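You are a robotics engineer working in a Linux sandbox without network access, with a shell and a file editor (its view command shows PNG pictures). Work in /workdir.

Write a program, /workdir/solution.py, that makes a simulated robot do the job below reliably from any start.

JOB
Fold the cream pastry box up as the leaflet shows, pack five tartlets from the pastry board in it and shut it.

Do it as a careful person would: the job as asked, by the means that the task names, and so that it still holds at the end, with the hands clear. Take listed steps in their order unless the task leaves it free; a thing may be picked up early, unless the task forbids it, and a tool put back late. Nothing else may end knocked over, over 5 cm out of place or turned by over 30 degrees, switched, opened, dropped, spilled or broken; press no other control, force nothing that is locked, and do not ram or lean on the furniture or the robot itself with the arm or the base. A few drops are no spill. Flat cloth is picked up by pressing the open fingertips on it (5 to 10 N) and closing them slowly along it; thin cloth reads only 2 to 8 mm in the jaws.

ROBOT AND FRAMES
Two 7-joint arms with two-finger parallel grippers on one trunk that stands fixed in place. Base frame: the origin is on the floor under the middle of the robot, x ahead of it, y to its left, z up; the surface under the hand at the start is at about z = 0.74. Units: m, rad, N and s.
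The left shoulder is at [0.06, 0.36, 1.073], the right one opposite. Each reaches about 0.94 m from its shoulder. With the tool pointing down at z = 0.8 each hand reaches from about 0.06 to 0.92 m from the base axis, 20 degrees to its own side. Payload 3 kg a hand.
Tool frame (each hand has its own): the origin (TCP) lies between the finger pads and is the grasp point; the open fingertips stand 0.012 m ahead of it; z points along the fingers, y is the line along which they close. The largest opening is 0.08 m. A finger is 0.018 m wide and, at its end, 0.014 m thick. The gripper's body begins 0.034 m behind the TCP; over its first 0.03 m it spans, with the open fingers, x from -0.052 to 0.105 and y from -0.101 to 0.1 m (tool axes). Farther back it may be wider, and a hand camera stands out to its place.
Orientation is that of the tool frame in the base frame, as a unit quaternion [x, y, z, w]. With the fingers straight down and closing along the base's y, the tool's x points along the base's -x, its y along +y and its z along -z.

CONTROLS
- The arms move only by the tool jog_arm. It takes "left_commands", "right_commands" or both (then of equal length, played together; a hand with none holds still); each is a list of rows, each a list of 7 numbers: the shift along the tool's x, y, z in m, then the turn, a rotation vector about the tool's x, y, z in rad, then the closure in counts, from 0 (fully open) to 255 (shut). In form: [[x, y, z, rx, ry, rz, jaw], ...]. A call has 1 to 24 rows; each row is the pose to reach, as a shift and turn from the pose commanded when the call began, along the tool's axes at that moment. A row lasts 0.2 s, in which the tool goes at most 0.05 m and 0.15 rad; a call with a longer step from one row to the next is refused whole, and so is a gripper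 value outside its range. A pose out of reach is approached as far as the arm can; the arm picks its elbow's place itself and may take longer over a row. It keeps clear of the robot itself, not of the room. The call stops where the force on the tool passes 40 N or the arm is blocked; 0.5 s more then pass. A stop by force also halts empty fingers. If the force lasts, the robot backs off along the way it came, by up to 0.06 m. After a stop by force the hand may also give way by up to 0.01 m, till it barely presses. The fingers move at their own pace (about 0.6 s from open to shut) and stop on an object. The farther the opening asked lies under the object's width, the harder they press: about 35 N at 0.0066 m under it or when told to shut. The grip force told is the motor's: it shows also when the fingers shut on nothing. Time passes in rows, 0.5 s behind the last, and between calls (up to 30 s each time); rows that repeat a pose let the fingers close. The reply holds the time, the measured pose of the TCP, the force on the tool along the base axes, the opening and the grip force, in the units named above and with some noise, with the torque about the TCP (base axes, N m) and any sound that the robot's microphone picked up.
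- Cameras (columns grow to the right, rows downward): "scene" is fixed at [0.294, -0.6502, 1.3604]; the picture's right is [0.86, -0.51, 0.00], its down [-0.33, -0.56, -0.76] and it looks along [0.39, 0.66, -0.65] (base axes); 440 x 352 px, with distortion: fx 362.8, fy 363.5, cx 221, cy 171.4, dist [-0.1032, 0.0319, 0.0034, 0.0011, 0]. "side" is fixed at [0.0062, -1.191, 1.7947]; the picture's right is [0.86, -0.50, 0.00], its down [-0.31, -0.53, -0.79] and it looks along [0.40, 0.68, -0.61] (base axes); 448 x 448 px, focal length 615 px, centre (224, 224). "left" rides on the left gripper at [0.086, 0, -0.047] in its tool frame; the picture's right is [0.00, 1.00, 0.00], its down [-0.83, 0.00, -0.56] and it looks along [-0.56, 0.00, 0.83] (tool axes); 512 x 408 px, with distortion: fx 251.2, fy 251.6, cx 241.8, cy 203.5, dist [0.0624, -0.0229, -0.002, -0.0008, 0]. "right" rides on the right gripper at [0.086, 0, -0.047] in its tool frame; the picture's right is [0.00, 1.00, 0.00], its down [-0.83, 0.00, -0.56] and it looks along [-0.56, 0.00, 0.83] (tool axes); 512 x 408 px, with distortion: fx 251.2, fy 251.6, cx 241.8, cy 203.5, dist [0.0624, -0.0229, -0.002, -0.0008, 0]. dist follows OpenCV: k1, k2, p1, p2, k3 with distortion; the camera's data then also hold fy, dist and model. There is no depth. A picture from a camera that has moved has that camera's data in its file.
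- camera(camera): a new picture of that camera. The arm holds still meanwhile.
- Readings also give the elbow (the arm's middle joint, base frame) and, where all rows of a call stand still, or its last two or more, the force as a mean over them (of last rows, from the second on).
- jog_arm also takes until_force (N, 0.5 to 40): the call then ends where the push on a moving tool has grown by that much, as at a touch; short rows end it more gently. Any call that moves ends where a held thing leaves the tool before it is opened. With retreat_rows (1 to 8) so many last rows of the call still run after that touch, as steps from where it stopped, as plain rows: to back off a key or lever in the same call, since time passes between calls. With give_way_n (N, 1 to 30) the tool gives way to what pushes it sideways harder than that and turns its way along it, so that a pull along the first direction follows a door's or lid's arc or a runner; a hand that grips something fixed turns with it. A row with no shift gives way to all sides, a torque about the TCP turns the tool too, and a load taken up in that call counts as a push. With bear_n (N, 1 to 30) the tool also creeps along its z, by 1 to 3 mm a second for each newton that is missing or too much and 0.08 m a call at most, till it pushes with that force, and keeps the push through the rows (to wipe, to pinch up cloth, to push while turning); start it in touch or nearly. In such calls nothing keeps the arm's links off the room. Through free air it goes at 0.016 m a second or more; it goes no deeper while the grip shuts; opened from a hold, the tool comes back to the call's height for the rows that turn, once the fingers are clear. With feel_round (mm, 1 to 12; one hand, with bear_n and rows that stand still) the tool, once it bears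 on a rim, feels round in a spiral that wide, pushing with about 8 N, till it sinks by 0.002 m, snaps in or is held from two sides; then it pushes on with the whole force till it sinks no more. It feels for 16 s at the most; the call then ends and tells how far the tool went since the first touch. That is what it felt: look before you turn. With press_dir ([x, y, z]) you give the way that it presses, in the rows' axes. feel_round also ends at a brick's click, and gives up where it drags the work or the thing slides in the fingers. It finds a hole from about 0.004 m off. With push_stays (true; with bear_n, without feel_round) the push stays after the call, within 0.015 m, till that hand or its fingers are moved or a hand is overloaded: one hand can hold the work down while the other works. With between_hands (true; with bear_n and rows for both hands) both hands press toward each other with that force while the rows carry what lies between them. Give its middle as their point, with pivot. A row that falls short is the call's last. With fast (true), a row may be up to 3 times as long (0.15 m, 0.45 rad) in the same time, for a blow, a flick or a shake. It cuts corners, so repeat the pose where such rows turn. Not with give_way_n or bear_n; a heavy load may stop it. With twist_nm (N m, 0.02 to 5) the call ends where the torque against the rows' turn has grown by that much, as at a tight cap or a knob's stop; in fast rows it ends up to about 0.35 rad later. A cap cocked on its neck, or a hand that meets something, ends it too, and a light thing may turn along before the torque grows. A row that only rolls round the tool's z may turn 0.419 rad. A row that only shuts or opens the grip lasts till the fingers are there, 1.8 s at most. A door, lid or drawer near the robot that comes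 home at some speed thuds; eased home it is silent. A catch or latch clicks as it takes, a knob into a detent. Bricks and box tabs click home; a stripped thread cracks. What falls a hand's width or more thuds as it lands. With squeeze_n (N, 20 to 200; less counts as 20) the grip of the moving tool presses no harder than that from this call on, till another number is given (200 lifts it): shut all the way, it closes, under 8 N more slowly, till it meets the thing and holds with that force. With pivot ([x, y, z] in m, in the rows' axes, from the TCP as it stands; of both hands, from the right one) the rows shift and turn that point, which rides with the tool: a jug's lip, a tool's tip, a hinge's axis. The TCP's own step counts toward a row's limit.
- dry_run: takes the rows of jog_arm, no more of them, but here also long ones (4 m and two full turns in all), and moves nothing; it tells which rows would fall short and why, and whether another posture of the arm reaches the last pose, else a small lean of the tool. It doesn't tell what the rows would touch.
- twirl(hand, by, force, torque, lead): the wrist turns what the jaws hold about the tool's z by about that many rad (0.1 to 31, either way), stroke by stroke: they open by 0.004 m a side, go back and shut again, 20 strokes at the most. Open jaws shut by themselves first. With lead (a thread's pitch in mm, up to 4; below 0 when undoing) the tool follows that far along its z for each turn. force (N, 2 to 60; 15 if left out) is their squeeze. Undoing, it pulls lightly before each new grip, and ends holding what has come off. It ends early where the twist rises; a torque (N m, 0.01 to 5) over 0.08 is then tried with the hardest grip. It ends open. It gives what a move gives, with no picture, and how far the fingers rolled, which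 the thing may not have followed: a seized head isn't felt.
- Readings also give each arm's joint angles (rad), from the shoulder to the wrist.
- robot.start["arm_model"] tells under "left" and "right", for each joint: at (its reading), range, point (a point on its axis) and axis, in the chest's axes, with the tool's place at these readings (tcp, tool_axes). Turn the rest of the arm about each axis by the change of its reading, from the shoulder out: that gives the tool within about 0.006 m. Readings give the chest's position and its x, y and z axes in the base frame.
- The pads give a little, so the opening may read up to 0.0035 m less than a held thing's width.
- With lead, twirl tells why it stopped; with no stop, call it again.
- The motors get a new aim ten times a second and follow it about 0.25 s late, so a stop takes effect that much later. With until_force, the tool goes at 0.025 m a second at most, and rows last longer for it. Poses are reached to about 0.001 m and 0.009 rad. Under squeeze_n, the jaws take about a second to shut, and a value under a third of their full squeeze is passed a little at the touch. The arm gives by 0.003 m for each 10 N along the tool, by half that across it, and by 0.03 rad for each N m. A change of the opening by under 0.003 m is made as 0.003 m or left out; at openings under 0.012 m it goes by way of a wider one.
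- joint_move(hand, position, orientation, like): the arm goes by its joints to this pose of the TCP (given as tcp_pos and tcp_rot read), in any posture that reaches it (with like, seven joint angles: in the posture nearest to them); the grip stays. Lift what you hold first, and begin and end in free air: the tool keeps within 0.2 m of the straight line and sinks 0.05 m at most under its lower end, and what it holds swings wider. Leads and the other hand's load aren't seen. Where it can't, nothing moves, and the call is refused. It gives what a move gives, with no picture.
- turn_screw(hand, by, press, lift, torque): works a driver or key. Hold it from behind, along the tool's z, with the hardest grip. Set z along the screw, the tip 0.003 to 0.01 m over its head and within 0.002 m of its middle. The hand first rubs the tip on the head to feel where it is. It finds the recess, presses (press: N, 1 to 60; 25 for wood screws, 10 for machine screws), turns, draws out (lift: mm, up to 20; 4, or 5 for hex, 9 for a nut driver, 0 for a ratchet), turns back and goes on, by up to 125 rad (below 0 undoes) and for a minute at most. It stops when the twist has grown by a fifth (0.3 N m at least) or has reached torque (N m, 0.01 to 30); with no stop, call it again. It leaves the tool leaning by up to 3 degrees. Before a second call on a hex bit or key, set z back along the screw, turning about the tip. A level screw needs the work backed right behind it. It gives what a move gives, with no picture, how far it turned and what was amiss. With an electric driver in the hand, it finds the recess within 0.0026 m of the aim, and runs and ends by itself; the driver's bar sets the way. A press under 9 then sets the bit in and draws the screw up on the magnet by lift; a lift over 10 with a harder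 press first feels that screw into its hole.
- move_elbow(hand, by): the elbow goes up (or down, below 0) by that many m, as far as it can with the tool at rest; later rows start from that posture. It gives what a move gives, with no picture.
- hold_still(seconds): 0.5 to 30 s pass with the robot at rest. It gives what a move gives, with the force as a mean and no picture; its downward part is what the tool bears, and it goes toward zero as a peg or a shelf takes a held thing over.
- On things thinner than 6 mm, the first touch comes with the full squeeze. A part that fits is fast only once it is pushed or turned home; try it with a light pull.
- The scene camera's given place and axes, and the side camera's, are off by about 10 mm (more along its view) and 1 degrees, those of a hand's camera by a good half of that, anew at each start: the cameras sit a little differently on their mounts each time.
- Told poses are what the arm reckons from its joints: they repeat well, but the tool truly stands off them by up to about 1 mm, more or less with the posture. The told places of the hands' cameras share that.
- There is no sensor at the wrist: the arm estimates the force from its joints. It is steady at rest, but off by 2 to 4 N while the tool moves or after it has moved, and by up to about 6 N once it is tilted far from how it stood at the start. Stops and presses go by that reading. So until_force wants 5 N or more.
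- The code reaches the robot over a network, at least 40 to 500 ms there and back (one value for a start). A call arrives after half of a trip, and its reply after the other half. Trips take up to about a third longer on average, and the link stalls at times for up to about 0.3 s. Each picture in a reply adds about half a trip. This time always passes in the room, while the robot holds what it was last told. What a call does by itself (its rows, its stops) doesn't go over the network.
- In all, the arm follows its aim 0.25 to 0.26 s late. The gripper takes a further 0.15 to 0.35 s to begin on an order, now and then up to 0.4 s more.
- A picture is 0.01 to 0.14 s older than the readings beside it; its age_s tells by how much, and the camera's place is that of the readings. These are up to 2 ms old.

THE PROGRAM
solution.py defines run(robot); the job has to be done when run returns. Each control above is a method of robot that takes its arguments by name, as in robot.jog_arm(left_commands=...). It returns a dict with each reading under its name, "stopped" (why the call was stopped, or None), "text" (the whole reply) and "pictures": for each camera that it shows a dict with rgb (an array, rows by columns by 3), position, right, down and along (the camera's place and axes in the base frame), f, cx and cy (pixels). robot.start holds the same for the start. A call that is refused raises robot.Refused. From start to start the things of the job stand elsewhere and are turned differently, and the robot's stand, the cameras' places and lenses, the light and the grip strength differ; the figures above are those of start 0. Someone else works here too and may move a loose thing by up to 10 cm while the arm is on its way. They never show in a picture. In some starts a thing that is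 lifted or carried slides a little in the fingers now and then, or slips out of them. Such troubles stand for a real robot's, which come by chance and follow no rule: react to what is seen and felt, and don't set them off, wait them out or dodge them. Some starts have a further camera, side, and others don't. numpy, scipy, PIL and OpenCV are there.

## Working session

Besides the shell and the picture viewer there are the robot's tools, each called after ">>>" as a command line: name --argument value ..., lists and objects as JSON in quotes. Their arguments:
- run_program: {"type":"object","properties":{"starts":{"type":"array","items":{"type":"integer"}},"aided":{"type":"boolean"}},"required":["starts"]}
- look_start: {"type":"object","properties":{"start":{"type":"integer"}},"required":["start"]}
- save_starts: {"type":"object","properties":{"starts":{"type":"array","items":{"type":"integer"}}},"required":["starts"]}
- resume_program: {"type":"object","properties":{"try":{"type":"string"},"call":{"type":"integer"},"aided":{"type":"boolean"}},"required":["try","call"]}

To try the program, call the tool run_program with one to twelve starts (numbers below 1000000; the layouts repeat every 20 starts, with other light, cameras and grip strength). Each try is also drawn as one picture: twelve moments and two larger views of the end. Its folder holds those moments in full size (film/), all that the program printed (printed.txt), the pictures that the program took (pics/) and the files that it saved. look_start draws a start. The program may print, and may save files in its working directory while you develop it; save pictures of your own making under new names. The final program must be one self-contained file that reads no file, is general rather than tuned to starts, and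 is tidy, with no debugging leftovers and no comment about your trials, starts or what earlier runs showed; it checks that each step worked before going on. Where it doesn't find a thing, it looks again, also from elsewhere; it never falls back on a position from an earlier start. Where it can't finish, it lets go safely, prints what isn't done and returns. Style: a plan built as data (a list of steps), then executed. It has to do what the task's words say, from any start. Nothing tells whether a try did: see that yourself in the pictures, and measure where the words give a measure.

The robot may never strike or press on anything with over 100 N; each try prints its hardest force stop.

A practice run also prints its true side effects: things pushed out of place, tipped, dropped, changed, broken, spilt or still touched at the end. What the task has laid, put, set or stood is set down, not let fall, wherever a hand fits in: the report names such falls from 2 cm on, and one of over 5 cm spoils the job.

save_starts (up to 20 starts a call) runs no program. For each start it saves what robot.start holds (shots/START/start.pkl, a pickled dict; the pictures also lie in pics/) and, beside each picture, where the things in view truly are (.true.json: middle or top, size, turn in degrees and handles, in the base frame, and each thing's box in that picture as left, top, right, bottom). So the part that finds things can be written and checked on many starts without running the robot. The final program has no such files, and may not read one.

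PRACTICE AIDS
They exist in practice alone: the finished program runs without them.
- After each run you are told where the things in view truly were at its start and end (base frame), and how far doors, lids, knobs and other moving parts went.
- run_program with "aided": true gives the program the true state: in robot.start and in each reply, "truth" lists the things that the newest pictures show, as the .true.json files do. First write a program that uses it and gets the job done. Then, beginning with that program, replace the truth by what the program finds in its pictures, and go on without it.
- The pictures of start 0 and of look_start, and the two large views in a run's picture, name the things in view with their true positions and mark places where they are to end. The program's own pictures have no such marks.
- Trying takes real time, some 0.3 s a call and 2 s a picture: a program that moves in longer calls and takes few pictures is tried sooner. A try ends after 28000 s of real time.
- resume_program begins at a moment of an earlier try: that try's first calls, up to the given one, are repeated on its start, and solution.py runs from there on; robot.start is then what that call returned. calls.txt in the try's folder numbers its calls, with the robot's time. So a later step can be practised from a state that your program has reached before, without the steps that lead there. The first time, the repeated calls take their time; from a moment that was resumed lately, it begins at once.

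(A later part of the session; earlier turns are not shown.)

```bash
cd /workdir && sed -n 1,400p src/f_job.py
```

```text
# ---------------------------------------------------------------------------
# The job
# ---------------------------------------------------------------------------

SIGN = {'near': 1, 'far': -1, 'back': 1, 'front': -1}
CAMERA_SIDE = {'left': -Y, 'right': Y}  # in the box's frame: the left hand works from the front, the right from behind
SPOTS = [(42, 40, X), (-42, 40, X), (42, -33, X), (-42, -33, X), (0, 3, Y)]  # in the box: x, y, line of the jaws


class Job:
    """What the robot knows of the scene, and the actions that the plan is made of."""

    def __init__(self, robot):
        self.robot, self.arms = robot, Arms(robot)
        self.mounts = {hand: Mount() for hand in HANDS}
        self.box = Box(640, -150, 180, 740)
        self.overview, self.edge, self.board, self.home = {}, None, None, None
        self.packed, self.carried = [], None
        self.attempt = 0

    # ----- looking and holding -----

    def move(self, **goals):
        self.arms.play(**{hand: self.arms.route(hand, goal, self.box.table + 120) for hand, goal in goals.items()})

    def move_near(self, **goals):
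        """For viewpoints, which need not be met exactly."""
        with suppress(OutOfReach):
            self.move(**goals)

    def parked(self, hand):
        place = (600, 200, 210) if hand == 'left' else (620, -420, 180)
        return Pose(place + Z * self.box.table, leaning(OUTWARD[hand], 0), 80)

    def watching(self, hand):
        """Where a hand's camera overlooks the box."""
        if self.box.folds['back wall'] > 30:
            eye = np.array((-50, -230, 300) if hand == 'left' else (220, 150, 300))
            return gaze(self.box.world(eye), self.box.yaw + bearing(eye), 40)
        y = -110 if hand == 'left' else 215 if self.box.folds['front wall'] > 70 else 100
        return self.box.pose((0, y, 165), CAMERA_SIDE[hand])

    def picture(self, hand):
        return View(self.robot.camera(camera=hand)['pictures'][hand], self.mounts[hand], self.arms.balls(hand),
                    self.edge and (self.edge, self.box.table))

    def look(self, hands, changed=()):
        """Finds the box with these hands' cameras: from where they are, else from higher up and farther out."""
        for swing in (25, 90, 180):
            views = [self.picture(hand) for hand in hands]
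            box = locate(views, self.box, changed, 110 + swing // 2, swing)
            if shown(views, box):
                self.box = box
                return views
            self.move_near(**{hand: shifted(self.arms.aim[hand], 50 * Z + 20 * OUTWARD[hand]) for hand in hands})
        raise Failed('the box is not to be seen')

    def confirm(self, hand):
        """Looks again while the other hand is on the box, which must not have strayed meanwhile."""
        before = self.box
        self.look([hand])
        if self.box.distance(before) > 22:
            raise Failed('the box has moved')

    def inspect(self, changed=()):
        self.move_near(**{hand: self.watching(hand) for hand in HANDS})
        self.look(HANDS, changed)

    def hold(self, hand, point, lean, press):
        """Pins the card to the table with both open fingertips, aiming press below its face."""
        side = CAMERA_SIDE[hand]
        self.move(**{hand: self.box.pose((*point, 9), side, lean=lean)})
        self.arms.via(hand, [self.box.pose((*point, CARD - press), side, lean=lean)], 3)

    def lift(self, hand):
        self.arms.via(hand, [shifted(self.arms.aim[hand], 22 * Z)], 8)

    def let_go(self):
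        """After a mishap: the hands open, unless one carries a tartlet, and draw back along their fingers."""
        self.arms.wait(1)
        for distance in (0, 30, 40):
            paths = {}
            for hand in HANDS:
                self.arms.sync(hand)
                at, axes, gap = self.arms.aim[hand]
                away = -distance * axes[:, 2] * (at[2] < self.box.table + 250)
                paths[hand] = self.arms.line(hand, [Pose(at + away, axes, max(gap, 24))] * 3, 8)
            try:
                self.arms.play(**paths)
            except Failed:
                self.arms.wait(1)
        for hand in HANDS:
            self.arms.sync(hand)

    # ----- getting ready -----

    def survey(self):
        """Finds the blank, the table's edge and the pastry board from high above."""
        right, left = ((-180, 200), (-320, 100), (-80, 330))[self.attempt % 3]
        self.move(right=gaze((460, right, 1190), 180, 22), left=gaze((480, left, 1170), 180, 24))
        self.overview = {hand: self.picture(hand) for hand in HANDS}
        self.box = locate([self.overview['right']], Box(640, right, 180, self.box.table), reach=240, swing=180)
        if not shown([self.overview['right']], self.box):
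            raise Failed('the blank is not to be seen')
        self.measure_room()
        for hand in HANDS:
            self.arms.elbow_out(hand, self.parked(hand))

    def measure_room(self):
        self.edge = find_table_edge(self.overview['right'], self.box.table)
        tartlets = find_tartlets(self.overview['left'], self.box.table + BOARD[2])
        if len(tartlets) < 3:
            raise Failed('the tartlets are not to be seen')
        self.board = find_board(self.overview['left'], np.mean(tartlets, 0), 50)

    def place_before_board(self, x, y, *zones):
        """The place (x, y), moved to the right till the board is out of these zones: (x from, x to, y up to)."""
        rim = np.concatenate([np.linspace(a, b, 30) for a, b in zip(self.board, np.roll(self.board, 1, 0))])
        limits = [point[1] - front for point in rim for low, high, front in zones if low < point[0] - x < high]
        return np.array([x, min([y, *limits]), self.box.table])

    def over_blank(self):
        self.move_near(right=self.box.pose((0, 110, 230), Y))
        self.look(['right'])

    def feel_table(self):
        """Measures the table's height by touching the blank."""
        self.over_blank()
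        self.move(right=self.box.pose((0, 20, 25), Y))
        if not self.arms.touch('right', 45):
            raise Failed('no table is felt')
        self.arms.via('right', [shifted(self.arms.aim['right'], -2 * Z)])
        self.box.table = self.arms.measured('right').at[2] - TIP - CARD
        self.move(right=self.box.pose((0, 110, 230), Y))
        self.confirm('right')

    def lay_square(self):
        """Slides the blank till its front faces the board and its near side overhangs the table's edge."""
        x = np.clip(530, self.edge + 76, self.edge + 120)
        for _ in range(14):
            self.over_blank()
            angle = wrap(180 - self.box.yaw)
            square = abs(angle) < 5
            room = 0 if abs(angle) < 15 and abs(self.box.x - x) < 40 else 50
            goal = self.place_before_board(x, -175, (-105 - room, 105 + room, 210), (-160 - room, 160 + room, 160))
            way = goal - self.box.origin
            if angle >= 5:  # the near wing is pushed: it must stay within reach, and the lid on the table
                way[0] = max(way[0], 625 - self.box.x, min(self.edge + 170 - self.box.x, 0) * (angle > 15))
            if norm(way) > (9 if square else 30):
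                self.drag(way * min(1, 160 / norm(way)))
            elif not square:
                self.swing(np.clip(angle, -32, 32))
            else:
                self.home = self.box.copy()
                return
        raise Failed('the blank does not follow')

    def drag(self, way):
        spot = 110 * Y * (max(self.box.folds['near side'], self.box.folds['far side']) > 55)
        self.hold('right', (spot - 0.12 * way @ self.box.axes)[:2], 20, 4)
        self.arms.via('right', [shifted(self.arms.aim['right'], way / 0.85)], 6)
        self.lift('right')
        self.box.add('x', way[0])
        self.box.add('y', way[1])

    def swing(self, angle):
        """Turns the blank by pushing a wing's edge sideways; beyond the table the finger reaches lower."""
        box, out, pivot = self.box, X * np.sign(angle), np.array([0, -40, 0])
        lean = 4 if angle > -15 else -12

        def at(reach, height, angle=0):
            point = out * reach + 215 * Y
            beyond = self.edge - box.world(pivot + turn(Z, angle) @ (point - pivot))[0]
            drop = np.interp(beyond, (22, 32), (0, 6))
            pose = box.pose(point + (height - drop) * Z, Y, 80, lean, out, -2.5 - 0.75 * drop, 1)
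            return box.turned(pose, pivot, Z, angle)

        self.move(right=at(148, 12))
        self.arms.via('right', [at(147, 1.3), at(132, 1.3)], 3)
        self.arms.play(right=[at(132, 1.3, a) for a in np.linspace(0, angle, int(abs(angle) / 2) + 2)])
        self.arms.via('right', [at(138, 1.3, angle), at(138, 25, angle)], 10)
        box.x, box.y, _ = box.world(pivot - turn(Z, angle) @ pivot)
        box.add('yaw', angle)

    def calibrate(self):
        """Learns how the hand cameras really sit, from views of the blank all round."""
        self.over_blank()
        sights = {'right': (((0, -150, 300), 270, 28), ((110, -60, 320), 345, 28), ((-90, -40, 320), 180, 24)),
                  'left': (((110, 190, 300), 45, 36), ((0, 200, 270), 90, 34), ((-110, 130, 320), 150, 32))}
        views = []
        for hand, eyes in sights.items():
            for eye, azimuth, pitch in eyes:
                self.move_near(**{hand: gaze(self.box.origin + eye, azimuth, pitch)})
                views.append(self.picture(hand))
            self.move(**{hand: self.parked(hand)})
            self.arms.elbow_out(hand, self.parked(hand))
        if not adjust_mounts(views, self.box):
            for mount in self.mounts.values():
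                mount.error[:] = 0
            raise Failed('the views of the blank disagree')
        self.measure_room()

    # ----- sides and ears -----

    def seat(self, at, out, reach, height, give):
        """Sets the right pad against a cut edge till the arm gives by so much. Returns its depth and idle error."""
        idle = self.arms.give('right') @ self.box.axes
        height, depth = height - idle[2], give + 1
        self.arms.via('right', [at(reach + 6, max(height, 0) + 3), at(reach + 5, height),
                                at(reach - depth, height - 1)], 3)
        for _ in range(3):
            missing = give - (self.arms.give('right') @ self.box.axes - idle) @ out
            if abs(missing) < 0.7:
                break
            depth += 1.4 * missing
            self.arms.via('right', [at(reach - depth, height - 1)], 3)
        return depth, idle

    def on_side(self, out, y, lean, tilt=-2.5):
        """Poses of the right hand's outer pad, by distance from a side's crease and height."""
        box = self.box
        return lambda reach, height: box.pose(out * (96.5 + reach) + y * Y + height * Z, Y, 80, lean, out, tilt, 1)

    def pin_for_side(self, out):
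        """The left hand pins the base and is braced against the push from out."""
        self.hold('left', (-6, -40), 22, 12)
        self.arms.via('left', [shifted(self.arms.aim['left'], self.box.axes @ out * 7)], 4)
        self.confirm('right')

    def crack(self, out, give=4.3, top=25):
        """Lifts a side that lies flat on the table by the friction of a pad on its cut edge."""
        at = self.on_side(out, 22, 3)
        self.move(right=at(56, 8))
        depth, idle = self.seat(at, out, 48, (-1.2, -2, 0.8)[self.attempt % 3], give)
        self.arms.via('right', [at(48 * cos(a) - depth - min(1, a / 10), 48 * sin(a) - idle[2])
                                for a in np.linspace(0, top, 7)[1:]])
        held = (self.arms.give('right') @ self.box.axes - idle) @ out > 1.2
        if held:
            self.arms.wait(2)
        self.arms.via('right', [at(54, 48 * sin(top) - 8), at(56, 8)], 10)
        return held

    def raise_side(self, which):
        """Lifts a side by its cut edge, far enough for a finger to get behind it."""
        out, rest = X * SIGN[which], self.box.folds[f'{which} side']
        self.pin_for_side(out)
        overhangs = self.box.world(out * 144.5)[0] < self.edge - 9 and rest < 5
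        at = self.on_side(out, 22, 10, -12 if overhangs else -2.5)
        if overhangs or rest >= 5:
            self.move(right=at(56, 8))
        elif self.crack(out):
            rest = 8
            self.arms.via('right', [at(56, 8)])
        else:
            raise Failed('the pad slid off the edge')
        height = -6 if overhangs else max(2.5, 48 * sin(rest) - 7)
        depth, idle = self.seat(at, out, 48 * cos(rest), height, 4)
        self.arms.via('right', [at(48 * cos(a) - depth * np.clip((60 - a) / 35, 0.25, 1),
                                   height + 48 * (sin(a) - sin(rest)) - idle[2]) for a in np.linspace(rest, 72, 9)[1:]])
        self.arms.wait(3)
        away = shifted(self.arms.aim['right'], self.box.axes @ out * 30)
        self.arms.via('right', [away, shifted(away, 30 * Z), self.watching('right')], 20)
        self.lift('left')

    def fold_side(self, which, end=139):
        """Folds a side well past upright, since it springs back."""
        out = X * SIGN[which]
        self.hold('left', (0, -108), 18, 10)
        self.confirm('right')
        at, start = self.on_side(out, -20, 20), min(self.box.folds[f'{which} side'] - 3, 60)
        arc = [at(48 * cos(a) + 1.5 - max(0, 60 - a) / 10, 48 * sin(a) - 9) if a <= 90 else at(*on_panel(39, a))
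               for a in np.linspace(start, end, int((end - start) / 6))]
        self.move(right=at(52, 48 * sin(start) + 4))
        self.arms.via('right', [at(51, 48 * sin(start) - 11)] + arc, 8)
        self.arms.wait(6)
        self.arms.via('right', [at(39 * cos(end) + 8, 39 * sin(end) + 10), at(4, 50), at(22, 62)], 12)
        self.move(right=self.watching('right'))
        self.lift('left')

    def fold_ear(self, which, end_of_box, end):
        """The outer finger sweeps an ear round; then the jaws press it toward its side wall."""
        hand, holder = ('right', 'left') if end_of_box == 'back' else HANDS
        out, side = X * SIGN[which], Y * SIGN[end_of_box]
        lean = 8 if (hand, which) == ('left', 'far') else 0
        self.hold(holder, *(((0, -108), 18, 10) if holder == 'left' else ((0, 110), 15, 7)))
        self.confirm(hand)
        box = self.box

        def at(x, y, gap=60, pad=1, height=18):
            return box.pose(out * x + side * y + Z * height, side, gap, lean, out, 0, pad)

        def face(angle, reach):
            return np.array([98 - reach * sin(angle) + 1.5 * cos(angle), 79.7 + reach * cos(angle) + 1.5 * sin(angle)])

        def sweep(angle):
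            return at(*face(angle, 42 + angle / 15)) if angle <= 90 else at(*face(angle, 34) - (14, 0))

        def press(angle, room):
            x, y = face(angle, np.interp(angle, (90, 135), (32, 41))) + (min(1.5, room / 4 - 1.5), 0)
            return at(x, y, 98 - x + room, -1)

        end += 2 * self.attempt
        self.move(**{hand: at(114, 121.7, height=40)})
        self.arms.via(hand, [at(114, 121.7)] + [sweep(a) for a in (*range(0, 121, 15), 132)], 9)
        self.arms.wait(1.5)
        self.arms.via(hand, [at(52, 85), at(45, 112), at(66, 122, 54, -1), at(66, 100, 54, -1)], 25)
        self.arms.via(hand, [press(*v) for v in ((90, 22), (105, 20), (120, 17), (135, 12), (145, 6), (end, 0),
                                                 (end, 0))], 9)
        self.arms.wait(6)
        self.arms.via(hand, [press(*v) for v in ((145, 8), (130, 14), (110, 20), (90, 22), (78, 22))]
                      + [shifted(press(78, 22), 55 * Z)], 15)
        self.move_near(**{hand: self.watching(hand)})
        self.lift(holder)

    # ----- the double front wall -----

    def fold_front(self):
        """The right hand holds the far side; the left raises the front wall and rolls the inner wall over it."""
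        held, start = self.box.copy(), np.clip(self.box.folds['far side'], 70, 90)

        def grip(angle, up=0, gap=0, reach=27):
            point = (up ** 2 / 386 - 96.5 - reach * cos(angle), 45, 1.5 + reach * sin(angle) + up)
            return held.pose(point, Y, gap, 20, -X, angle - 90)

        self.move(right=grip(start, 0, 44, 70))
        self.arms.via('right', [grip(start, 0, gap) for gap in (44, 30, 20, 12, 0, 0, 0)], 15)
        if self.box.curl > 75:
            self.arms.via('right', [grip(90)], 10)
            self.catch_inner_wall()
        else:
            self.raise_front(grip, start)
            shift = min(70, -110 - held.y)
            held.add('y', shift)
            self.box.add('y', shift)
            self.home = held
            self.arms.play(right=self.arms.line('right', [grip(74)], 12),
                           left=self.arms.line('left', [self.box.pose((0, -150, 150), -Y)], 20))
            self.look(['left'], ['front wall'])
            if self.box.folds['front wall'] < 25:
                raise Failed('the front wall stayed down')
            self.roll_inner_wall(grip)
        self.squeeze_double_wall()
        self.arms.via('right', [grip(90, 0, 30)] * 3 + [grip(90, 0, 30, 80)], 20)

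    def raise_front(self, grip, start):
        """Tips the box sideways to get the left fingers under the front flap, which they then swing up."""
        def at(y, z):
            return self.box.corner((-62, y, z), -Y, 12, 22)

        self.arms.play(right=[grip(start + (90 - start) * k, 50 * k) for k in np.arange(1, 7) / 6],
                       left=self.arms.route('left', at(-188, 60), self.box.table + 120))
        self.arms.via('left', [at(-186, 26), at(-170.5, 26)], 10)
        shares = np.arange(1, 9) / 8
        self.arms.play(right=[grip(90 - 16 * k, 50 * (1 - k)) for k in shares],
                       left=[at(-170.5 + 13 * k ** 1.6, 26 + 4 * k) for k in shares])
        self.arms.via('left', [at(-74 - (89 - a / 18) * cos(a) - 1.5 * sin(a), 1.5 + (89 - a / 18) * sin(a))
                               for a in (24, 28, 32, 36, 42, 48, 56, 64, 72, 80, 86)], 12)
        self.arms.wait(3)
        self.arms.via('left', [at(-125, 72), at(-170, 72), at(-175, 110)], 12)

    def across_front(self, y, z, gap, tilt=0):
        """The left hand with its jaws across the front wall and its inner pad at y and z."""
        return self.box.pose((53, y, z), X, gap, 0, Y, tilt, 1)

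    def roll_inner_wall(self, grip):
        """The back of the left hand's inner finger pushes the front wall upright and rolls the flap over the ears."""
        def behind(y, z, tilt, gap=12):
            return self.across_front(y - 14 * cos(tilt), z - 14 * sin(tilt), gap, tilt)

        self.move(left=behind(-168, 48, 22))
        self.arms.via('left', [behind(y, z, 22) for y, z in ((-155, 50), (-140, 62), (-125, 74), (-108, 84))], 8)
        self.arms.play(right=self.arms.line('right', [grip(90)], 10),
                       left=[behind(-108 + 3 * k, 84 + k, 22) for k in (1, 2, 3)])
        for top, tilt in ((0, 22), (20, 18), (40, 12), (60, 6), (80, 0)):
            self.arms.via('left', [behind(*on_inner_wall(top, 0, 36), tilt, 12 + max(0, top - 20) / 2)], 6)
        for inner in (10, 25, 40, 55):
            y, z = on_inner_wall(90, inner, 36) - (6 if inner < 20 else 0, 0)
            self.arms.via('left', [self.across_front(y, z, y + 76.5)] * 2, 5)

    def catch_inner_wall(self):
        """Takes a rolled wall that has sprung open: the outer finger sets it upright, the inner comes down on it."""
        def at(y, z, tilt):
            return self.across_front(y + 38 * cos(tilt), z + 38 * sin(tilt), 38, tilt)

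        self.move(left=at(-150, 45, 40))
        self.arms.via('left', [at(-130, 32, 40), at(-100, 34, 40)] + [at(-70, 40, tilt) for tilt in range(40, -1, -5)], 6)
        self.arms.via('left', [self.across_front(-34, 37, 46), self.across_front(-41, 28, 39),
                               self.across_front(-45, 21, 33)], 4)

    def squeeze_double_wall(self):
        """The left jaws fold the inner wall down against the front wall, and bite again where they stall."""
        def through(*points):
            for point in points:
                self.arms.via('left', [self.across_front(*point)] * 2, 4)

        through((-49, 12, 27), (-52, 8, 24), (-57, 8, 19), (-62, 9, 13), (-66, 10, 8))
        for _ in range(6):
            through((-70.5, 10, 0), (-70.5, 10, 0))
```

```bash
cd /workdir && sed -n 400,770p src/f_job.py
```

```text
            through((-70.5, 10, 0), (-70.5, 10, 0))
            if self.arms.measured('left').gap < 10.4:
                break
            through((-66.5, 9, 8), (-66.5, 11, 8))
        through((-66.5, 9, 8), (-65.5, 8, 10), (-64, 8, 13), (-56, 10, 29))
        self.arms.via('left', [self.across_front(-56, 80, 29)], 20)

    def press_tabs(self):
        """Presses on the wall's top till the tabs have clicked into their slots."""
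        def at(height):
            return self.box.pose((0, -68, height), -Y, lean=-10)

        self.move(left=at(58))
        self.arms.via('left', [at(38.5 - self.attempt / 2)], 2)
        self.arms.wait(3)
        self.arms.via('left', [at(60), at(100)], 10)
        if self.arms.clicks < 2 and self.attempt < 2:
            raise Failed('the tabs have not clicked')

    # ----- the lid -----

    def on_wall(self, gap=0, height=24):
        """The left hand astride the near side wall."""
        return self.box.pose((96.5, -33, height), -Y, gap, 30)

    def take_wall(self):
        self.move(left=self.on_wall(36, 72))
        self.arms.via('left', [self.on_wall(gap) for gap in (36, 20, 12, 0, 0, 0)], 15)
        if not 0.8 < self.arms.measured('left').gap < 6:
            raise Failed('the side wall is not in the jaws')

    def leave_wall(self):
        away = [self.box.pose((96.5, y, z), -Y, 24, 30) for y, z in ((-52, 60), (-80, 70), (-160, 110))]
        self.arms.via('left', [self.on_wall(24, 22)] * 4 + away, 20)

    def carry_tray(self, margin):
        """Moves the tray to where both hands reach its lid, with its middle at least margin from the table's edge."""
        goal = self.place_before_board(max(582, self.edge + margin), -85, (-115, 115, 93), (-160, -70, 150))
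        self.home = Box(*goal[:2], 180, self.box.table, self.box.folds)
        if self.box.distance(self.home) < 20:
            return
        self.take_wall()
        self.arms.via('left', [self.on_wall(0, 28)])
        self.box = self.home.copy()
        self.arms.via('left', [self.on_wall(0, 28), self.on_wall()], 12)
        self.leave_wall()
        self.inspect()
        if self.box.distance(self.home) > 30:
            raise Failed('the tray is not in its place')

    def behind_lid(self, point, lean=28, x=0):
        return self.box.corner(point + x * X, Y, 80, lean)

    def crease_lid(self):
        """Raises back wall and lid, creases both, and lays them back; the lid then floats above the table."""
        self.take_wall()
        tipped = [self.box.turned(self.on_wall(), -75.5 * Y, X, angle) for angle in range(10)]
        inward, length = Y * sin(28) + Z * cos(28), 178
        under = on_lid(9, 0, length) - 24 * inward
        self.arms.play(left=tipped[1::2], right=self.arms.route(
            'right', self.behind_lid(under * Y + 35 * Y + 40 * Z), self.box.table + 120))
        self.arms.via('right', [self.behind_lid(under + 30 * Y), self.behind_lid(under)], 8)
        self.arms.play(left=tipped[8::-1] + [self.on_wall(0, 22), self.on_wall(0, 20)])
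        up = ([on_lid(back, 0, length) - (24 - (back - 9) / 5) * inward for back in range(12, 63, 5)]
              + [on_lid(back, 0, length - 14) for back in range(66, 91, 6)]
              + [on_lid(90, lid, length - 14) for lid in np.linspace(8, 40 + 4 * self.attempt, 6)])
        self.arms.via('right', [self.behind_lid(point) for point in up], 20)
        self.arms.wait(2)

        def before(back, lid):
            return self.behind_lid(on_lid(back, lid, 160, -CARD / 2) - 2 * PAD * Y, 0)

        self.arms.via('right', [self.behind_lid(on_lid(*v, 164)) for v in ((90, 25), (75, 20), (55, 18), (40, 18))]
                      + [self.behind_lid(np.array(p), 0) for p in ((0, 225, 240), (0, 90, 255))] + [before(62, 22)], 35)
        self.arms.via('right', [before(*v) for v in ((52, 18), (42, 15), (32, 12), (22, 9), (12, 6), (4, 4), (0, 2),
                                                     (0, 0.5))], 30)
        self.arms.wait(3)
        self.arms.via('right', [before(*v) for v in ((0, 6), (6, 14), (10, 24))], 30)
        self.leave_wall()

    def fold_on_lid(self, spot, start, way, arc, off, dwell):
        """The right hand gets under a panel of the floating lid, the left presses the lid flat, the right folds."""
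        def holder(height):
            return self.box.pose((*spot, height), -Y, lean=22)

        self.move(left=holder(42), right=start)
        self.arms.via('right', way, 8)
        self.arms.via('left', [holder(height) for height in range(19, -3, -3)], 8)
        self.arms.via('right', arc, 8)
        self.arms.wait(dwell)
        self.arms.via('right', off, 12)
        self.arms.via('left', [holder(42)], 8)

    def fold_wing(self, which):
        out, end = X * SIGN[which], 162 + 2 * self.attempt

        def at(reach, height, tilt=0):
            return self.box.pose(out * (92 + reach) + 226 * Y + height * Z, Y, 80, 12, out, tilt, 1)

        def under(angle):
            tilt = 24 * np.clip((85 - angle) / 50, 0, 1)
            return at(40 * cos(angle) + 1.5 * sin(angle) - 8 * sin(tilt) - tilt / 10,
                      1.5 + 40 * sin(angle) - 8 * cos(tilt), -tilt)

        self.fold_on_lid((-18 * SIGN[which], 156), at(58, 30, -24), [at(50, 8, -24), under(19)],
                         [under(a) for a in range(25, 91, 5)] + [at(*on_panel(31, a)) for a in np.linspace(98, end, 9)],
                         [at(31 * cos(end) + 8, 31 * sin(end) + 10), at(4, 42), at(22, 54)], 6)

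    def fold_flap(self):
        """Creases the flap only so far that it stays springy: its spring is what holds the lid shut."""
        def at(reach, height):
            return self.box.corner((-20, 260 + reach, height), Y, 12, 24)

        def under(angle):
            if angle > 66:
                return at(*on_panel(31, angle))
            return at(40 * cos(angle) + 1.5 * sin(angle) - 4 - min(80 - angle, 45) / 12, 40 * sin(angle) - 7.5)

        self.fold_on_lid((20, 176), at(54, 50), [at(52, 13), under(30)],
                         [under(a) for a in np.linspace(36, 100 + 3 * self.attempt, 12)], [at(25, 35), at(35, 60)], 4)

    # ----- packing -----

    def tartlets(self, view):
        """Feet of the tartlets in this view: those in the box, in its frame, and the others."""
        inside, outside, table = [], [], self.box.table
        for foot in find_tartlets(view, table + BOARD[2]):
            pixel = view.pixels(foot + Z * TARTLET_HEIGHT)
            on_floor, on_table = (view.ground(pixel, table + level + TARTLET_HEIGHT) - Z * TARTLET_HEIGHT
                                  for level in (CARD, 0))
            if np.all(np.abs(self.box.local(on_floor)[:2]) < (90, 66)):
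                inside.append(self.box.local(on_floor) * (1, 1, 0))
            else:
                on_board = cv2.pointPolygonTest(np.float32(self.board[:, :2]), foot[:2].tolist(), False) > 0
                outside.append(foot if on_board else on_table)
        return inside, outside

    def count_packed(self):
        self.move_near(left=gaze(self.box.world((20, -45, 235)), self.box.yaw - 90, 25),
                       right=self.box.pose((0, 290, 170), Y))
        self.packed = self.tartlets(self.look(['left'])[0])[0]

    def holds_tartlet(self):
        return self.arms.now['left_gripper_force'] > 0.8

    def grasp_for(self, foot, others):
        """The left hand round a tartlet's rim: clear of the others, and leaned if it is far away."""
        def room(azimuth):
            return min([45] + [norm(foot + reach * heading(azimuth + 90) - other)
                               for other in others for reach in (-40, 40) if norm(other - foot) > 20])

        back = (SHOULDERS['left'] - foot) * (1, 1, 0)
        lean = np.clip((norm(back) - 780) / 3, 0, 30)
        side = heading(max((bearing(back) + angle for angle in (0, -30, 30, -60, -90, -120)), key=room))
        axes = turn(np.cross(Z, back) / norm(back), lean) @ leaning(side, 0)
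        return Pose(foot + Z * (17 + 5 * sin(lean)), axes, 66)

    def reach_tartlet(self):
        """Comes down over the nearest tartlet in stages, and starts anew whenever that has moved."""
        aside = ((0, 0), (-60, -90), (40, 70))[self.attempt % 3]
        self.move_near(left=gaze(self.board.mean(0) + (aside[0], 100 + aside[1], 370), 90, 20))
        view = self.picture('left')
        self.board = find_board(view, self.board.mean(0), 110)
        target, grasp, height = SHOULDERS['left'], None, None
        for _ in range(8):
            loose_ones = self.tartlets(view)[1]
            if not loose_ones:
                break
            foot = min(loose_ones, key=lambda foot: norm(foot - target))
            if height == 28 and norm(foot - target) < 8:
                return grasp
            height = 28 if height == 100 and norm(foot - target) < 15 else 100
            target, grasp = foot, self.grasp_for(foot, loose_ones)
            hover = shifted(grasp, -height * grasp.axes[:, 2])
            self.arms.play(left=self.arms.route('left', hover, hover.at[2]))
            view = self.picture('left')
        raise Failed('no tartlet is to be seen')

    def fetch_tartlet(self):
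        """Takes a tartlet lightly by its rim and brings it, low over the table, to the front of the box."""
        grasp = self.reach_tartlet()
        self.arms.via('left', [grasp], 15)
        self.arms.via('left', [grasp._replace(gap=44)] * 5)
        self.carried = grasp._replace(gap=44)
        self.arms.via('left', [shifted(self.carried, 12 * Z)], 5)
        if self.holds_tartlet():
            self.arms.via('left', [shifted(self.carried, 26 * Z), self.box.pose((0, -125, 43), -Y, 44),
                                   self.box.pose((0, -105, 65), -Y, 44)], 25)

    def free_spot(self):
        """Where the next tartlet goes, and how the jaws lie there."""
        def room(spot):
            middle, jaws = np.array([*spot[:2], 0]), spot[2]
            return min([norm(middle + reach * jaws - other) - size for other in self.packed
                        for reach, size in ((0, 50), (33, 35), (-33, 35))], default=50)

        anywhere = ([(x, y, X) for x in range(-42, 43, 3) for y in range(-33, 41, 3)]
                    + [(x, y, Y) for x in range(-57, 58, 3) for y in range(-12, 22, 3)])
        return next((spot for spot in SPOTS if room(spot) > 2), None) or max(anywhere, key=room)

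    def pack(self, count):
        """Brings the number of tartlets in the box up to count."""
        if self.attempt and not self.carried or count == 1:
            self.count_packed()
        if len(self.packed) >= count:
            return
        if not self.carried:
            self.fetch_tartlet()
        x, y, jaws = self.free_spot()
        slant = norm(self.carried.axes[:2, 2])

        def at(height, gap=44):
            return self.box.pose((x, y, 9 + 12 * slant + height), np.cross(jaws, Z), gap, 0, jaws)

        if self.holds_tartlet():
            self.arms.via('left', [at(56)], 25)
            self.look(['right'])
        if not self.holds_tartlet():
            self.carried = None
            raise Failed('the tartlet is not in the fingers')
        self.arms.via('left', [at(56), at(10), at(3), at(0)], 12)
        self.carried = None
        self.arms.via('left', [at(0, 52)] * 4 + [at(20, 52), at(100, 52)], 25)
        self.count_packed()
        if len(self.packed) < count:
            raise Failed('the tartlet is not in the box')

    # ----- shutting -----

    def astride(self, lid, y=78, z=38):
        """The right hand with one fingertip behind the back wall and the other on the lid."""
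        tilt = 90 - lid + np.degrees(np.arcsin(((49.5 - z) * sin(lid) + 1.5 + (74 - y) * cos(lid)) / 80))
        return self.box.pose((0, y, z), X, 80, 0, Y, -tilt, 1)

    def steady(self, height, y=0):
        """The left fingertips on the front wall's top, the hand leaned out of the lid's way."""
        return self.box.pose((0, y - 70.5 + PAD * cos(48), height), -Y, lean=48)

    def catch_lid(self):
        """Takes a lid that has sprung up halfway: the right hand comes from behind and sets the back wall upright."""
        goal, back = self.astride(34), self.box.axes @ Y
        start = np.interp(self.box.folds['back wall'] + self.box.folds['lid'], (35, 100, 140), (200, 100, 50))
        self.move(left=self.steady(70, -70), right=shifted(goal, start * back))
        self.arms.via('left', [self.steady(54, -15), self.steady(52), self.steady(44)], 5)
        self.arms.via('right', [shifted(goal, 40 * back - 8 * Z), goal, self.astride(42)], 5)
        self.arms.via('left', [self.steady(54), self.steady(58, -20), self.steady(75, -80),
                               self.box.pose((0, -170, 120), -Y, lean=15)], 12)
        self.arms.via('right', [self.astride(lid) for lid in (49, 56, 63)], 5)

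    def bring_lid_over(self):
        """The left hand pins the box by its front wall while the right brings the lid over till its wings are in."""
        bend, inward, steady = self.box.folds['lid'], Y * sin(32) + Z * cos(32), self.steady

        def under(back, depth):
            return self.behind_lid(on_lid(back - 0.75 * bend, bend, 139.5) - depth * inward, 32, -18)

        def over(*way):
            return [self.behind_lid(on_lid(90, lid, reach), 28, -18) for lid, reach in way]

        self.move(left=steady(60), right=self.behind_lid(325 * Y + 60 * Z, 32, -18))
        self.arms.via('left', [steady(44)], 3)
        self.arms.via('right', [self.behind_lid(320 * Y + 16 * Z, 32, -18), under(9, 14)], 10)
        self.arms.via('right', [under(back, 16 - (back - 9) / 12) for back in range(13, 59, 5)]
                      + [self.behind_lid(on_lid(back - 0.75 * bend, bend, 124), 30, -18) for back in range(66, 91, 6)],
                      20)
        self.arms.via('right', over((10, 116), (17, 110), (24, 105), (30, 102), (34, 102), (38, 102), (42, 102)), 12)
        self.arms.via('left', [steady(54), steady(58, -20), steady(75, -80)], 12)
        self.arms.via('right', over((46, 102), (50, 102), (56, 101), (62, 99)), 6)

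    def straddle_hinge(self):
        """The left hand keeps the lid down while the right one turns to hold both lid and back wall."""
        def on_top(rise, y=0):
            return self.box.pose(on_lid(90, 63, 127) + (28, y + PAD * cos(36), rise), -Y, lean=36)

        self.arms.via('left', [on_top(22, -95), on_top(14, -10)], 25)
        self.arms.via('left', [on_top(6), on_top(-1.5)], 4)
        off, goal, back = shifted(self.arms.aim['right'], 14 * Z), self.astride(63), self.box.axes @ Y
        self.arms.via('right', [off, shifted(off, 100 * back), shifted(goal, 32 * back + 18 * Z)], 20)
        self.arms.via('right', [shifted(goal, 8 * back + 5 * Z), goal], 5)
        self.arms.via('left', [on_top(15)], 4)
        self.arms.via('left', [on_top(20, -80), self.box.pose((0, -170, 120), -Y, lean=15)])

    def tuck_flap(self):
        """The left hand bends the flap in behind the front wall while the right lowers the lid."""
        def at(point):
            return self.box.corner(point + 18 * X, -Y, 80, 40)

        rest = on_flap(63, self.box.folds['flap'], 28)
        self.arms.via('left', [at(rest - 45 * Y + 10 * Z)], 20)
        self.arms.via('left', [at(rest - 10 * Y + 8 * Z)]
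                      + [at(on_flap(63.5, angle - 63.5, 28) + 2 * Y) for angle in (118, 130, 142, 154, 160)], 9)
        for lid, y, z in ((66, -59.5, 79), (68, -59, 74), (70, -58.5, 69), (72, -58.5, 66), (74, -58.5, 65),
                          (76, -58.5, 65), (78, -59.5, 65)):
            self.arms.play(left=self.arms.line('left', [at(y * Y + z * Z)], 3),
                           right=self.arms.line('right', [self.astride(lid)], 3))
        self.arms.via('left', [at(-75 * Y + 70 * Z), at(-120 * Y + 90 * Z)], 8)

    def press_lid(self):
        for lid in (81, 84, 87, 89, 90.5):
            self.arms.via('right', [self.astride(lid)], 4)
        self.arms.wait(6)
        self.arms.via('right', [self.astride(85), self.astride(70), self.astride(60, 90, 60),
                                self.box.pose((0, 130, 150), X, 80, 0, Y, -20, 1)], 10)
        self.arms.wait(4)

    def shut(self):
        if self.box.folds['back wall'] + self.box.folds['lid'] > 160:
            self.move(right=self.astride(65, 88, 55))
            self.arms.via('right', [self.astride(70)], 4)
            return self.press_lid()
        if self.box.folds['back wall'] + self.box.folds['lid'] > 35:
            self.catch_lid()
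        else:
            self.bring_lid_over()
            self.straddle_hinge()
        self.box.folds.update({'back wall': 88, 'lid': 65})
        self.confirm('left')
        self.arms.via('right', [self.astride(63)], 4)
        self.tuck_flap()
        self.press_lid()

    # ----- carrying out a step -----

    def put_back(self):
        """Brings the box back to its working place if it has strayed from there."""
        if self.home and self.box.distance(self.home) > 45:
            if self.box.is_tray:
                self.carry_tray(self.home.x - self.edge)
            else:
                self.lay_square()
                self.inspect()

    def carry_out(self, step):
        """Does a step and checks it, as often as it allows. Tells whether it is done."""
        middles = {name: sum(span) / 2 / len(names.split(' + '))
                   for names, span in step.rests.items() for name in names.split(' + ')}
        for self.attempt in range(step.tries):
            try:
                if self.attempt and step.rests:
                    self.inspect(list(middles))
                if not self.carried:
                    self.put_back()
                step.action(self, *step.arguments)
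                if not step.rests:
                    return True
                self.box.folds.update(middles)
                self.inspect(list(middles))
                angles = {names: sum(self.box.folds[name] for name in names.split(' + ')) for names in step.rests}
                wrong = [f'the {names} rests at {angles[names]:.0f} degrees'
                         for names, (low, high) in step.rests.items() if not low <= angles[names] <= high]
                if not wrong:
                    return True
                print(f'{step.name}: {", ".join(wrong)}')
            except (Failed, self.robot.Refused) as trouble:
                print(f'{step.name}: {trouble}')
                self.let_go()
        return False

    def stand_clear(self):
        """Sets down what the left hand still carries, and takes both hands away."""
        try:
            if self.carried:
                self.move(left=self.carried)
                self.arms.via('left', [self.carried._replace(gap=66)] * 4)
            self.move(**{hand: self.parked(hand) for hand in HANDS})
        except (Failed, self.robot.Refused) as trouble:
            print(f'standing clear: {trouble}')
            self.let_go()
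```

```bash
cd /workdir && grep -v '^#' runs/062_start60/log.txt | cut -c1-220; echo; grep -v '^#' runs/062_start73/log.txt | cut -c1-220; grep -m3 'left the' runs/062_start60/log.txt; ls runs | tail -20; ls runs/062_start60
```

```text
air 66:66.1/0.0 44:44.1/0.1 still 44.1/0.1
air 66:66.1/0.0 44:44.1/0.1 still 44.1/0.0
air 66:66.1/0.0 44:44.1/0.1 still 44.1/0.0
PLAN 1 5 44:42.7/4.5! still 42.7/4.3 open66:65.5/0.0
PLAN 1 5 44:43.0/4.3! still 43.0/4.2 open66:65.8/0.1
PLAN 1 5 44:42.7/4.1! still 42.7/3.7 open66:65.8/0.0
PLAN 1 5 44:38.5/10.3! still 41.6/16.4 open66:66.1/0.2
PLAN 1 1 44:43.0/4.1! still 43.0/3.6 open66:66.1/0.0
PLAN 1 1 44:39.2/11.4! still 44.4/1.8 open66:66.1/0.1
PLAN 1 1 44:39.2/11.1! still 44.4/1.8 open66:66.1/0.1
PLAN 1 1 44:38.8/11.7! still 38.5/10.7 open66:66.1/0.0
PLAN 3 3 54:54.2/0.1 49:49.0/0.5 44:41.3/16.2! still 39.9/13.3 open66:66.1/0.0
PLAN 3 3 54:54.2/0.1 49:49.3/0.0 44:38.8/11.3! still 39.5/12.1 open66:66.1/0.1
PLAN 3 3 54:54.2/0.0 49:49.0/0.1 44:38.8/10.7! still 38.5/10.2 open66:65.5/0.1
PLAN 3 3 54:53.6/0.1 49:48.6/0.0 44:38.5/9.8! still 44.1/19.5 open66:66.1/0.2
PLAN 4 2 56:56.3/0.2 52:52.2/0.1 48:46.9/1.0 44:43.4/3.6! still 43.4/3.1 open66:66.5/0.0
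PLAN 4 2 56:56.3/0.0 52:52.5/0.0 48:47.3/1.3! 44:42.7/3.7! still 42.7/4.0 open66:65.8/0.0
PLAN 4 2 56:55.6/0.1 52:51.8/0.1 48:47.3/0.7! 44:42.7/4.0! still 42.7/3.8 open66:65.8/0.0
PLAN 4 2 56:55.6/0.1 52:51.8/0.1 48:47.3/1.1! 44:38.8/11.3! still 38.1/9.0 open66:65.8/0.0
PLAN 1 7 44:42.7/0.9! still 43.7/3.3 open66:65.8/0.1
PLAN 1 7 44:43.4/2.0! still 43.7/2.9 open66:65.8/0.0
PLAN 1 7 44:43.4/2.3! still 43.7/2.7 open66:65.8/0.1
PLAN 1 7 44:43.4/2.3! still 43.7/2.9 open66:65.8/0.0
crush 30:32.5/11.9 still 32.5/11.7 0:26.6/20.5 still 24.8/21.8 open66:65.8/0.0
END 195.6 {'NS': 0, 'FS': 0, 'NFE': 0, 'FFE': 0, 'NBE': 0, 'FBE': 0, 'FW': 0, 'WT': 0, 'IW': 0, 'BW': 0, 'lid': 0, 'flap': 0, 'NW': 0}

air 66:65.9/0.0 44:43.9/0.1 still 43.9/0.0
air 66:65.9/0.0 44:43.9/0.0 still 43.9/0.1
air 66:65.9/0.0 44:43.9/0.0 still 43.9/0.1
PLAN 1 5 44:41.8/5.6! still 43.9/2.3 open66:65.9/0.0
PLAN 1 5 44:41.8/5.0! still 37.4/12.2 open66:66.2/0.1
PLAN 1 5 44:38.2/13.9! still 44.3/1.4 open66:66.2/0.1
PLAN 1 5 44:37.8/13.1! still 44.3/0.7 open66:66.2/0.2
PLAN 1 1 44:37.8/14.5! still 43.9/1.1 open66:65.9/0.0
PLAN 1 1 44:43.2/1.7! still 43.2/1.7 open66:66.2/0.1
PLAN 1 1 44:37.4/12.2! still 43.9/0.9 open66:65.9/0.1
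PLAN 1 1 44:44.3/1.4 still 44.3/1.2 open66:66.2/0.1
PLAN 3 3 54:54.0/0.1 49:49.3/0.7 44:44.3/0.5! still 44.3/2.6 open66:66.2/0.1
PLAN 3 3 54:54.4/0.0 49:50.0/0.0 44:41.8/6.2! still 36.7/10.5 open66:65.9/0.1
PLAN 3 3 54:54.0/0.1 49:49.0/0.0 44:42.8/1.3! still 42.5/1.8 open66:65.5/0.1
PLAN 3 3 54:53.6/0.0 49:48.6/0.0 44:43.9/0.8! still 43.9/0.8 open66:65.9/0.0
PLAN 4 2 56:55.8/0.1 52:51.8/0.1 48:47.9/0.4! 44:42.5/2.8! still 42.8/3.0 open66:65.9/0.1
PLAN 4 2 56:55.8/0.0 52:51.8/0.1 48:47.9/0.9! 44:42.1/4.5! still 43.9/0.1 open66:66.2/0.0
PLAN 4 2 56:56.2/0.1 52:52.2/0.1 48:48.2/0.1 44:42.5/2.1! still 43.9/1.8 open66:65.9/0.1
PLAN 4 2 56:56.2/0.1 52:51.8/0.1 48:47.9/0.1 44:43.2/1.1! still 43.2/1.7 open66:66.2/0.1
PLAN 1 7 44:43.9/0.3! still 44.6/1.4 open66:65.9/0.1
PLAN 1 7 44:42.8/2.6! still 42.5/2.5 open66:65.5/0.1
PLAN 1 7 44:37.1/11.5! still 43.9/0.0 open66:66.2/0.1
PLAN 1 7 44:43.2/1.6! still 43.2/1.6 open66:66.2/0.0
crush 30:31.3/10.1 still 31.3/10.6 0:17.3/32.1 still 16.9/31.7 open66:66.2/0.0
END 227.1 {'NS': 0, 'FS': 0, 'NFE': 0, 'FFE': 0, 'NBE': 0, 'FBE': 0, 'FW': 0, 'WT': 0, 'IW': 0, 'BW': 0, 'lid': 0, 'flap': 0, 'NW': 0}
058_start55
058_start56
058_start59
058_start68
058_start72
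059_start42
059_start49
059_start56
059_start72
060_start72
061_start60
061_start63
061_start65
061_start67
061_start70
061_start71
061_start73
061_start74
062_start60
062_start73
calls.txt
film
film.png
joints.txt
log.txt
pics
printed.txt
solution.py
```

```bash
cd /workdir && for r in runs/06[01]_start*; do echo "$r: $(grep -E 'fetch_tartlet:4' $r/log.txt | sed -E 's/.*g([0-9.]+\/[0-9.]+).*/\1/; s/^#.*/-/' | tr '\n' ' ')"; done; grep -E 'fetch_tartlet|pack:' runs/061_start73/log.txt | cut -c1-200 | head -60
```

```text
runs/060_start72: 44.3/2.2 44.5/1.6 44.5/1.8 44.5/2.3 44.5/2.5 
runs/061_start60: 42.3/4.7 42.3/4.5 39.5/12.6 42.3/19.4 38.8/11.1 44.4/1.2 43.0/3.6 42.7/3.1 39.2/12.5 44.1/1.2 42.3/4.8 44.4/1.3 
runs/061_start63: 44.2/2.2 44.2/2.1 44.4/2.2 44.0/2.4 44.0/1.7 44.4/2.1 44.0/2.1 44.0/2.5 
runs/061_start65: 44.9/1.7 44.7/2.2 44.7/2.6 44.4/1.8 44.9/2.1 
runs/061_start67: 44.2/2.3 44.4/1.6 44.4/2.2 44.4/2.1 44.2/2.3 44.2/2.5 
runs/061_start70: 44.5/1.9 44.5/2.4 44.8/2.1 44.5/2.6 44.8/2.5 
runs/061_start71: 44.7/2.6 44.1/2.3 44.7/1.7 44.4/2.4 44.7/2.1 
runs/061_start73: 42.5/4.4 42.5/4.0 44.3/2.4 44.3/2.6 42.5/4.9 42.5/4.3 42.5/30.6 44.3/0.9 42.8/3.0 42.8/2.8 44.3/2.4 
runs/061_start74: 44.5/1.9 44.5/1.6 44.5/1.4 44.1/1.8 44.1/1.9 44.5/2.3 
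#289 702s fetch_tartlet:3 l |
#290 704s fetch_tartlet:4 l g42.5/4.4 | stopped in row 2 (left hand): the held thing left the tool; the commanded pose is now the measured one
#291 706s fetch_tartlet:4 l g42.5/4.0 |
#292 707s fetch_tartlet:6 l g42.5/4.1 |
#293 711s fetch_tartlet:8 l g42.5/4.9 |
#294 713s pack:15 l g42.5/3.7 |
#296 717s pack:20 l g42.5/4.1 |
#297 720s pack:22 l |
#306 735s fetch_tartlet:3 l |
#307 738s fetch_tartlet:4 l g44.3/2.4 | stopped in row 5 (left hand): the held thing left the tool; the commanded pose is now the measured one
#308 740s fetch_tartlet:4 l g44.3/2.6 |
#309 742s fetch_tartlet:6 l g44.3/2.4 |
#310 745s fetch_tartlet:8 l g44.3/2.8 |
#311 748s pack:15 l g44.3/2.3 |
#313 751s pack:20 l g44.3/2.5 |
#314 754s pack:22 l |
#323 770s fetch_tartlet:3 l |
#324 772s fetch_tartlet:4 l g42.5/4.9 | stopped in row 2 (left hand): the held thing left the tool; the commanded pose is now the measured one
#325 774s fetch_tartlet:4 l g42.5/4.3 |
#326 775s fetch_tartlet:6 l g42.5/4.2 |
#327 779s fetch_tartlet:8 l g42.5/4.2 |
#328 781s pack:15 l g42.5/4.2 |
#330 784s pack:20 l g42.5/4.2 |
#331 788s pack:22 l |
#340 803s fetch_tartlet:3 l |
#341 805s fetch_tartlet:4 l g42.5/30.6 | stopped in row 2 (left hand): the held thing left the tool; the commanded pose is now the measured one
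#342 807s fetch_tartlet:4 l g44.3/0.9 |
#343 809s fetch_tartlet:6 l F[ 1  3 -4] g44.3/0.7 |
#356 834s fetch_tartlet:3 l e[-2.1  0.3  6.3] F[ 2 -1 10] g66.2/1.3 |
#357 836s fetch_tartlet:4 l e[-3.1  0.2  6.7] g42.8/3.0 | stopped in row 2 (left hand): the held thing left the tool; the commanded pose is now the measured one
#358 838s fetch_tartlet:4 l e[-3.1  0.1  6.6] F[-2  0  9] g42.8/2.8 |
#359 839s fetch_tartlet:6 l F[ 0  3 -4] g42.5/2.8 |
#360 843s fetch_tartlet:8 l g42.5/2.4 |
#361 844s pack:15 l g42.5/2.7 |
#363 848s pack:20 l e[-1.3  0.   3.5] F[3 2 7] g42.8/4.7 |
#364 851s pack:22 l F[ 2  4 -3] |
#373 867s fetch_tartlet:3 l |
#374 870s fetch_tartlet:4 l g44.3/2.4 |
#375 871s fetch_tartlet:6 l g44.3/2.6 |
#376 875s fetch_tartlet:8 l g44.3/2.8 |
#377 878s pack:15 l g44.3/2.8 |
#379 882s pack:20 l g44.3/2.4 |
#380 885s pack:22 l |
```

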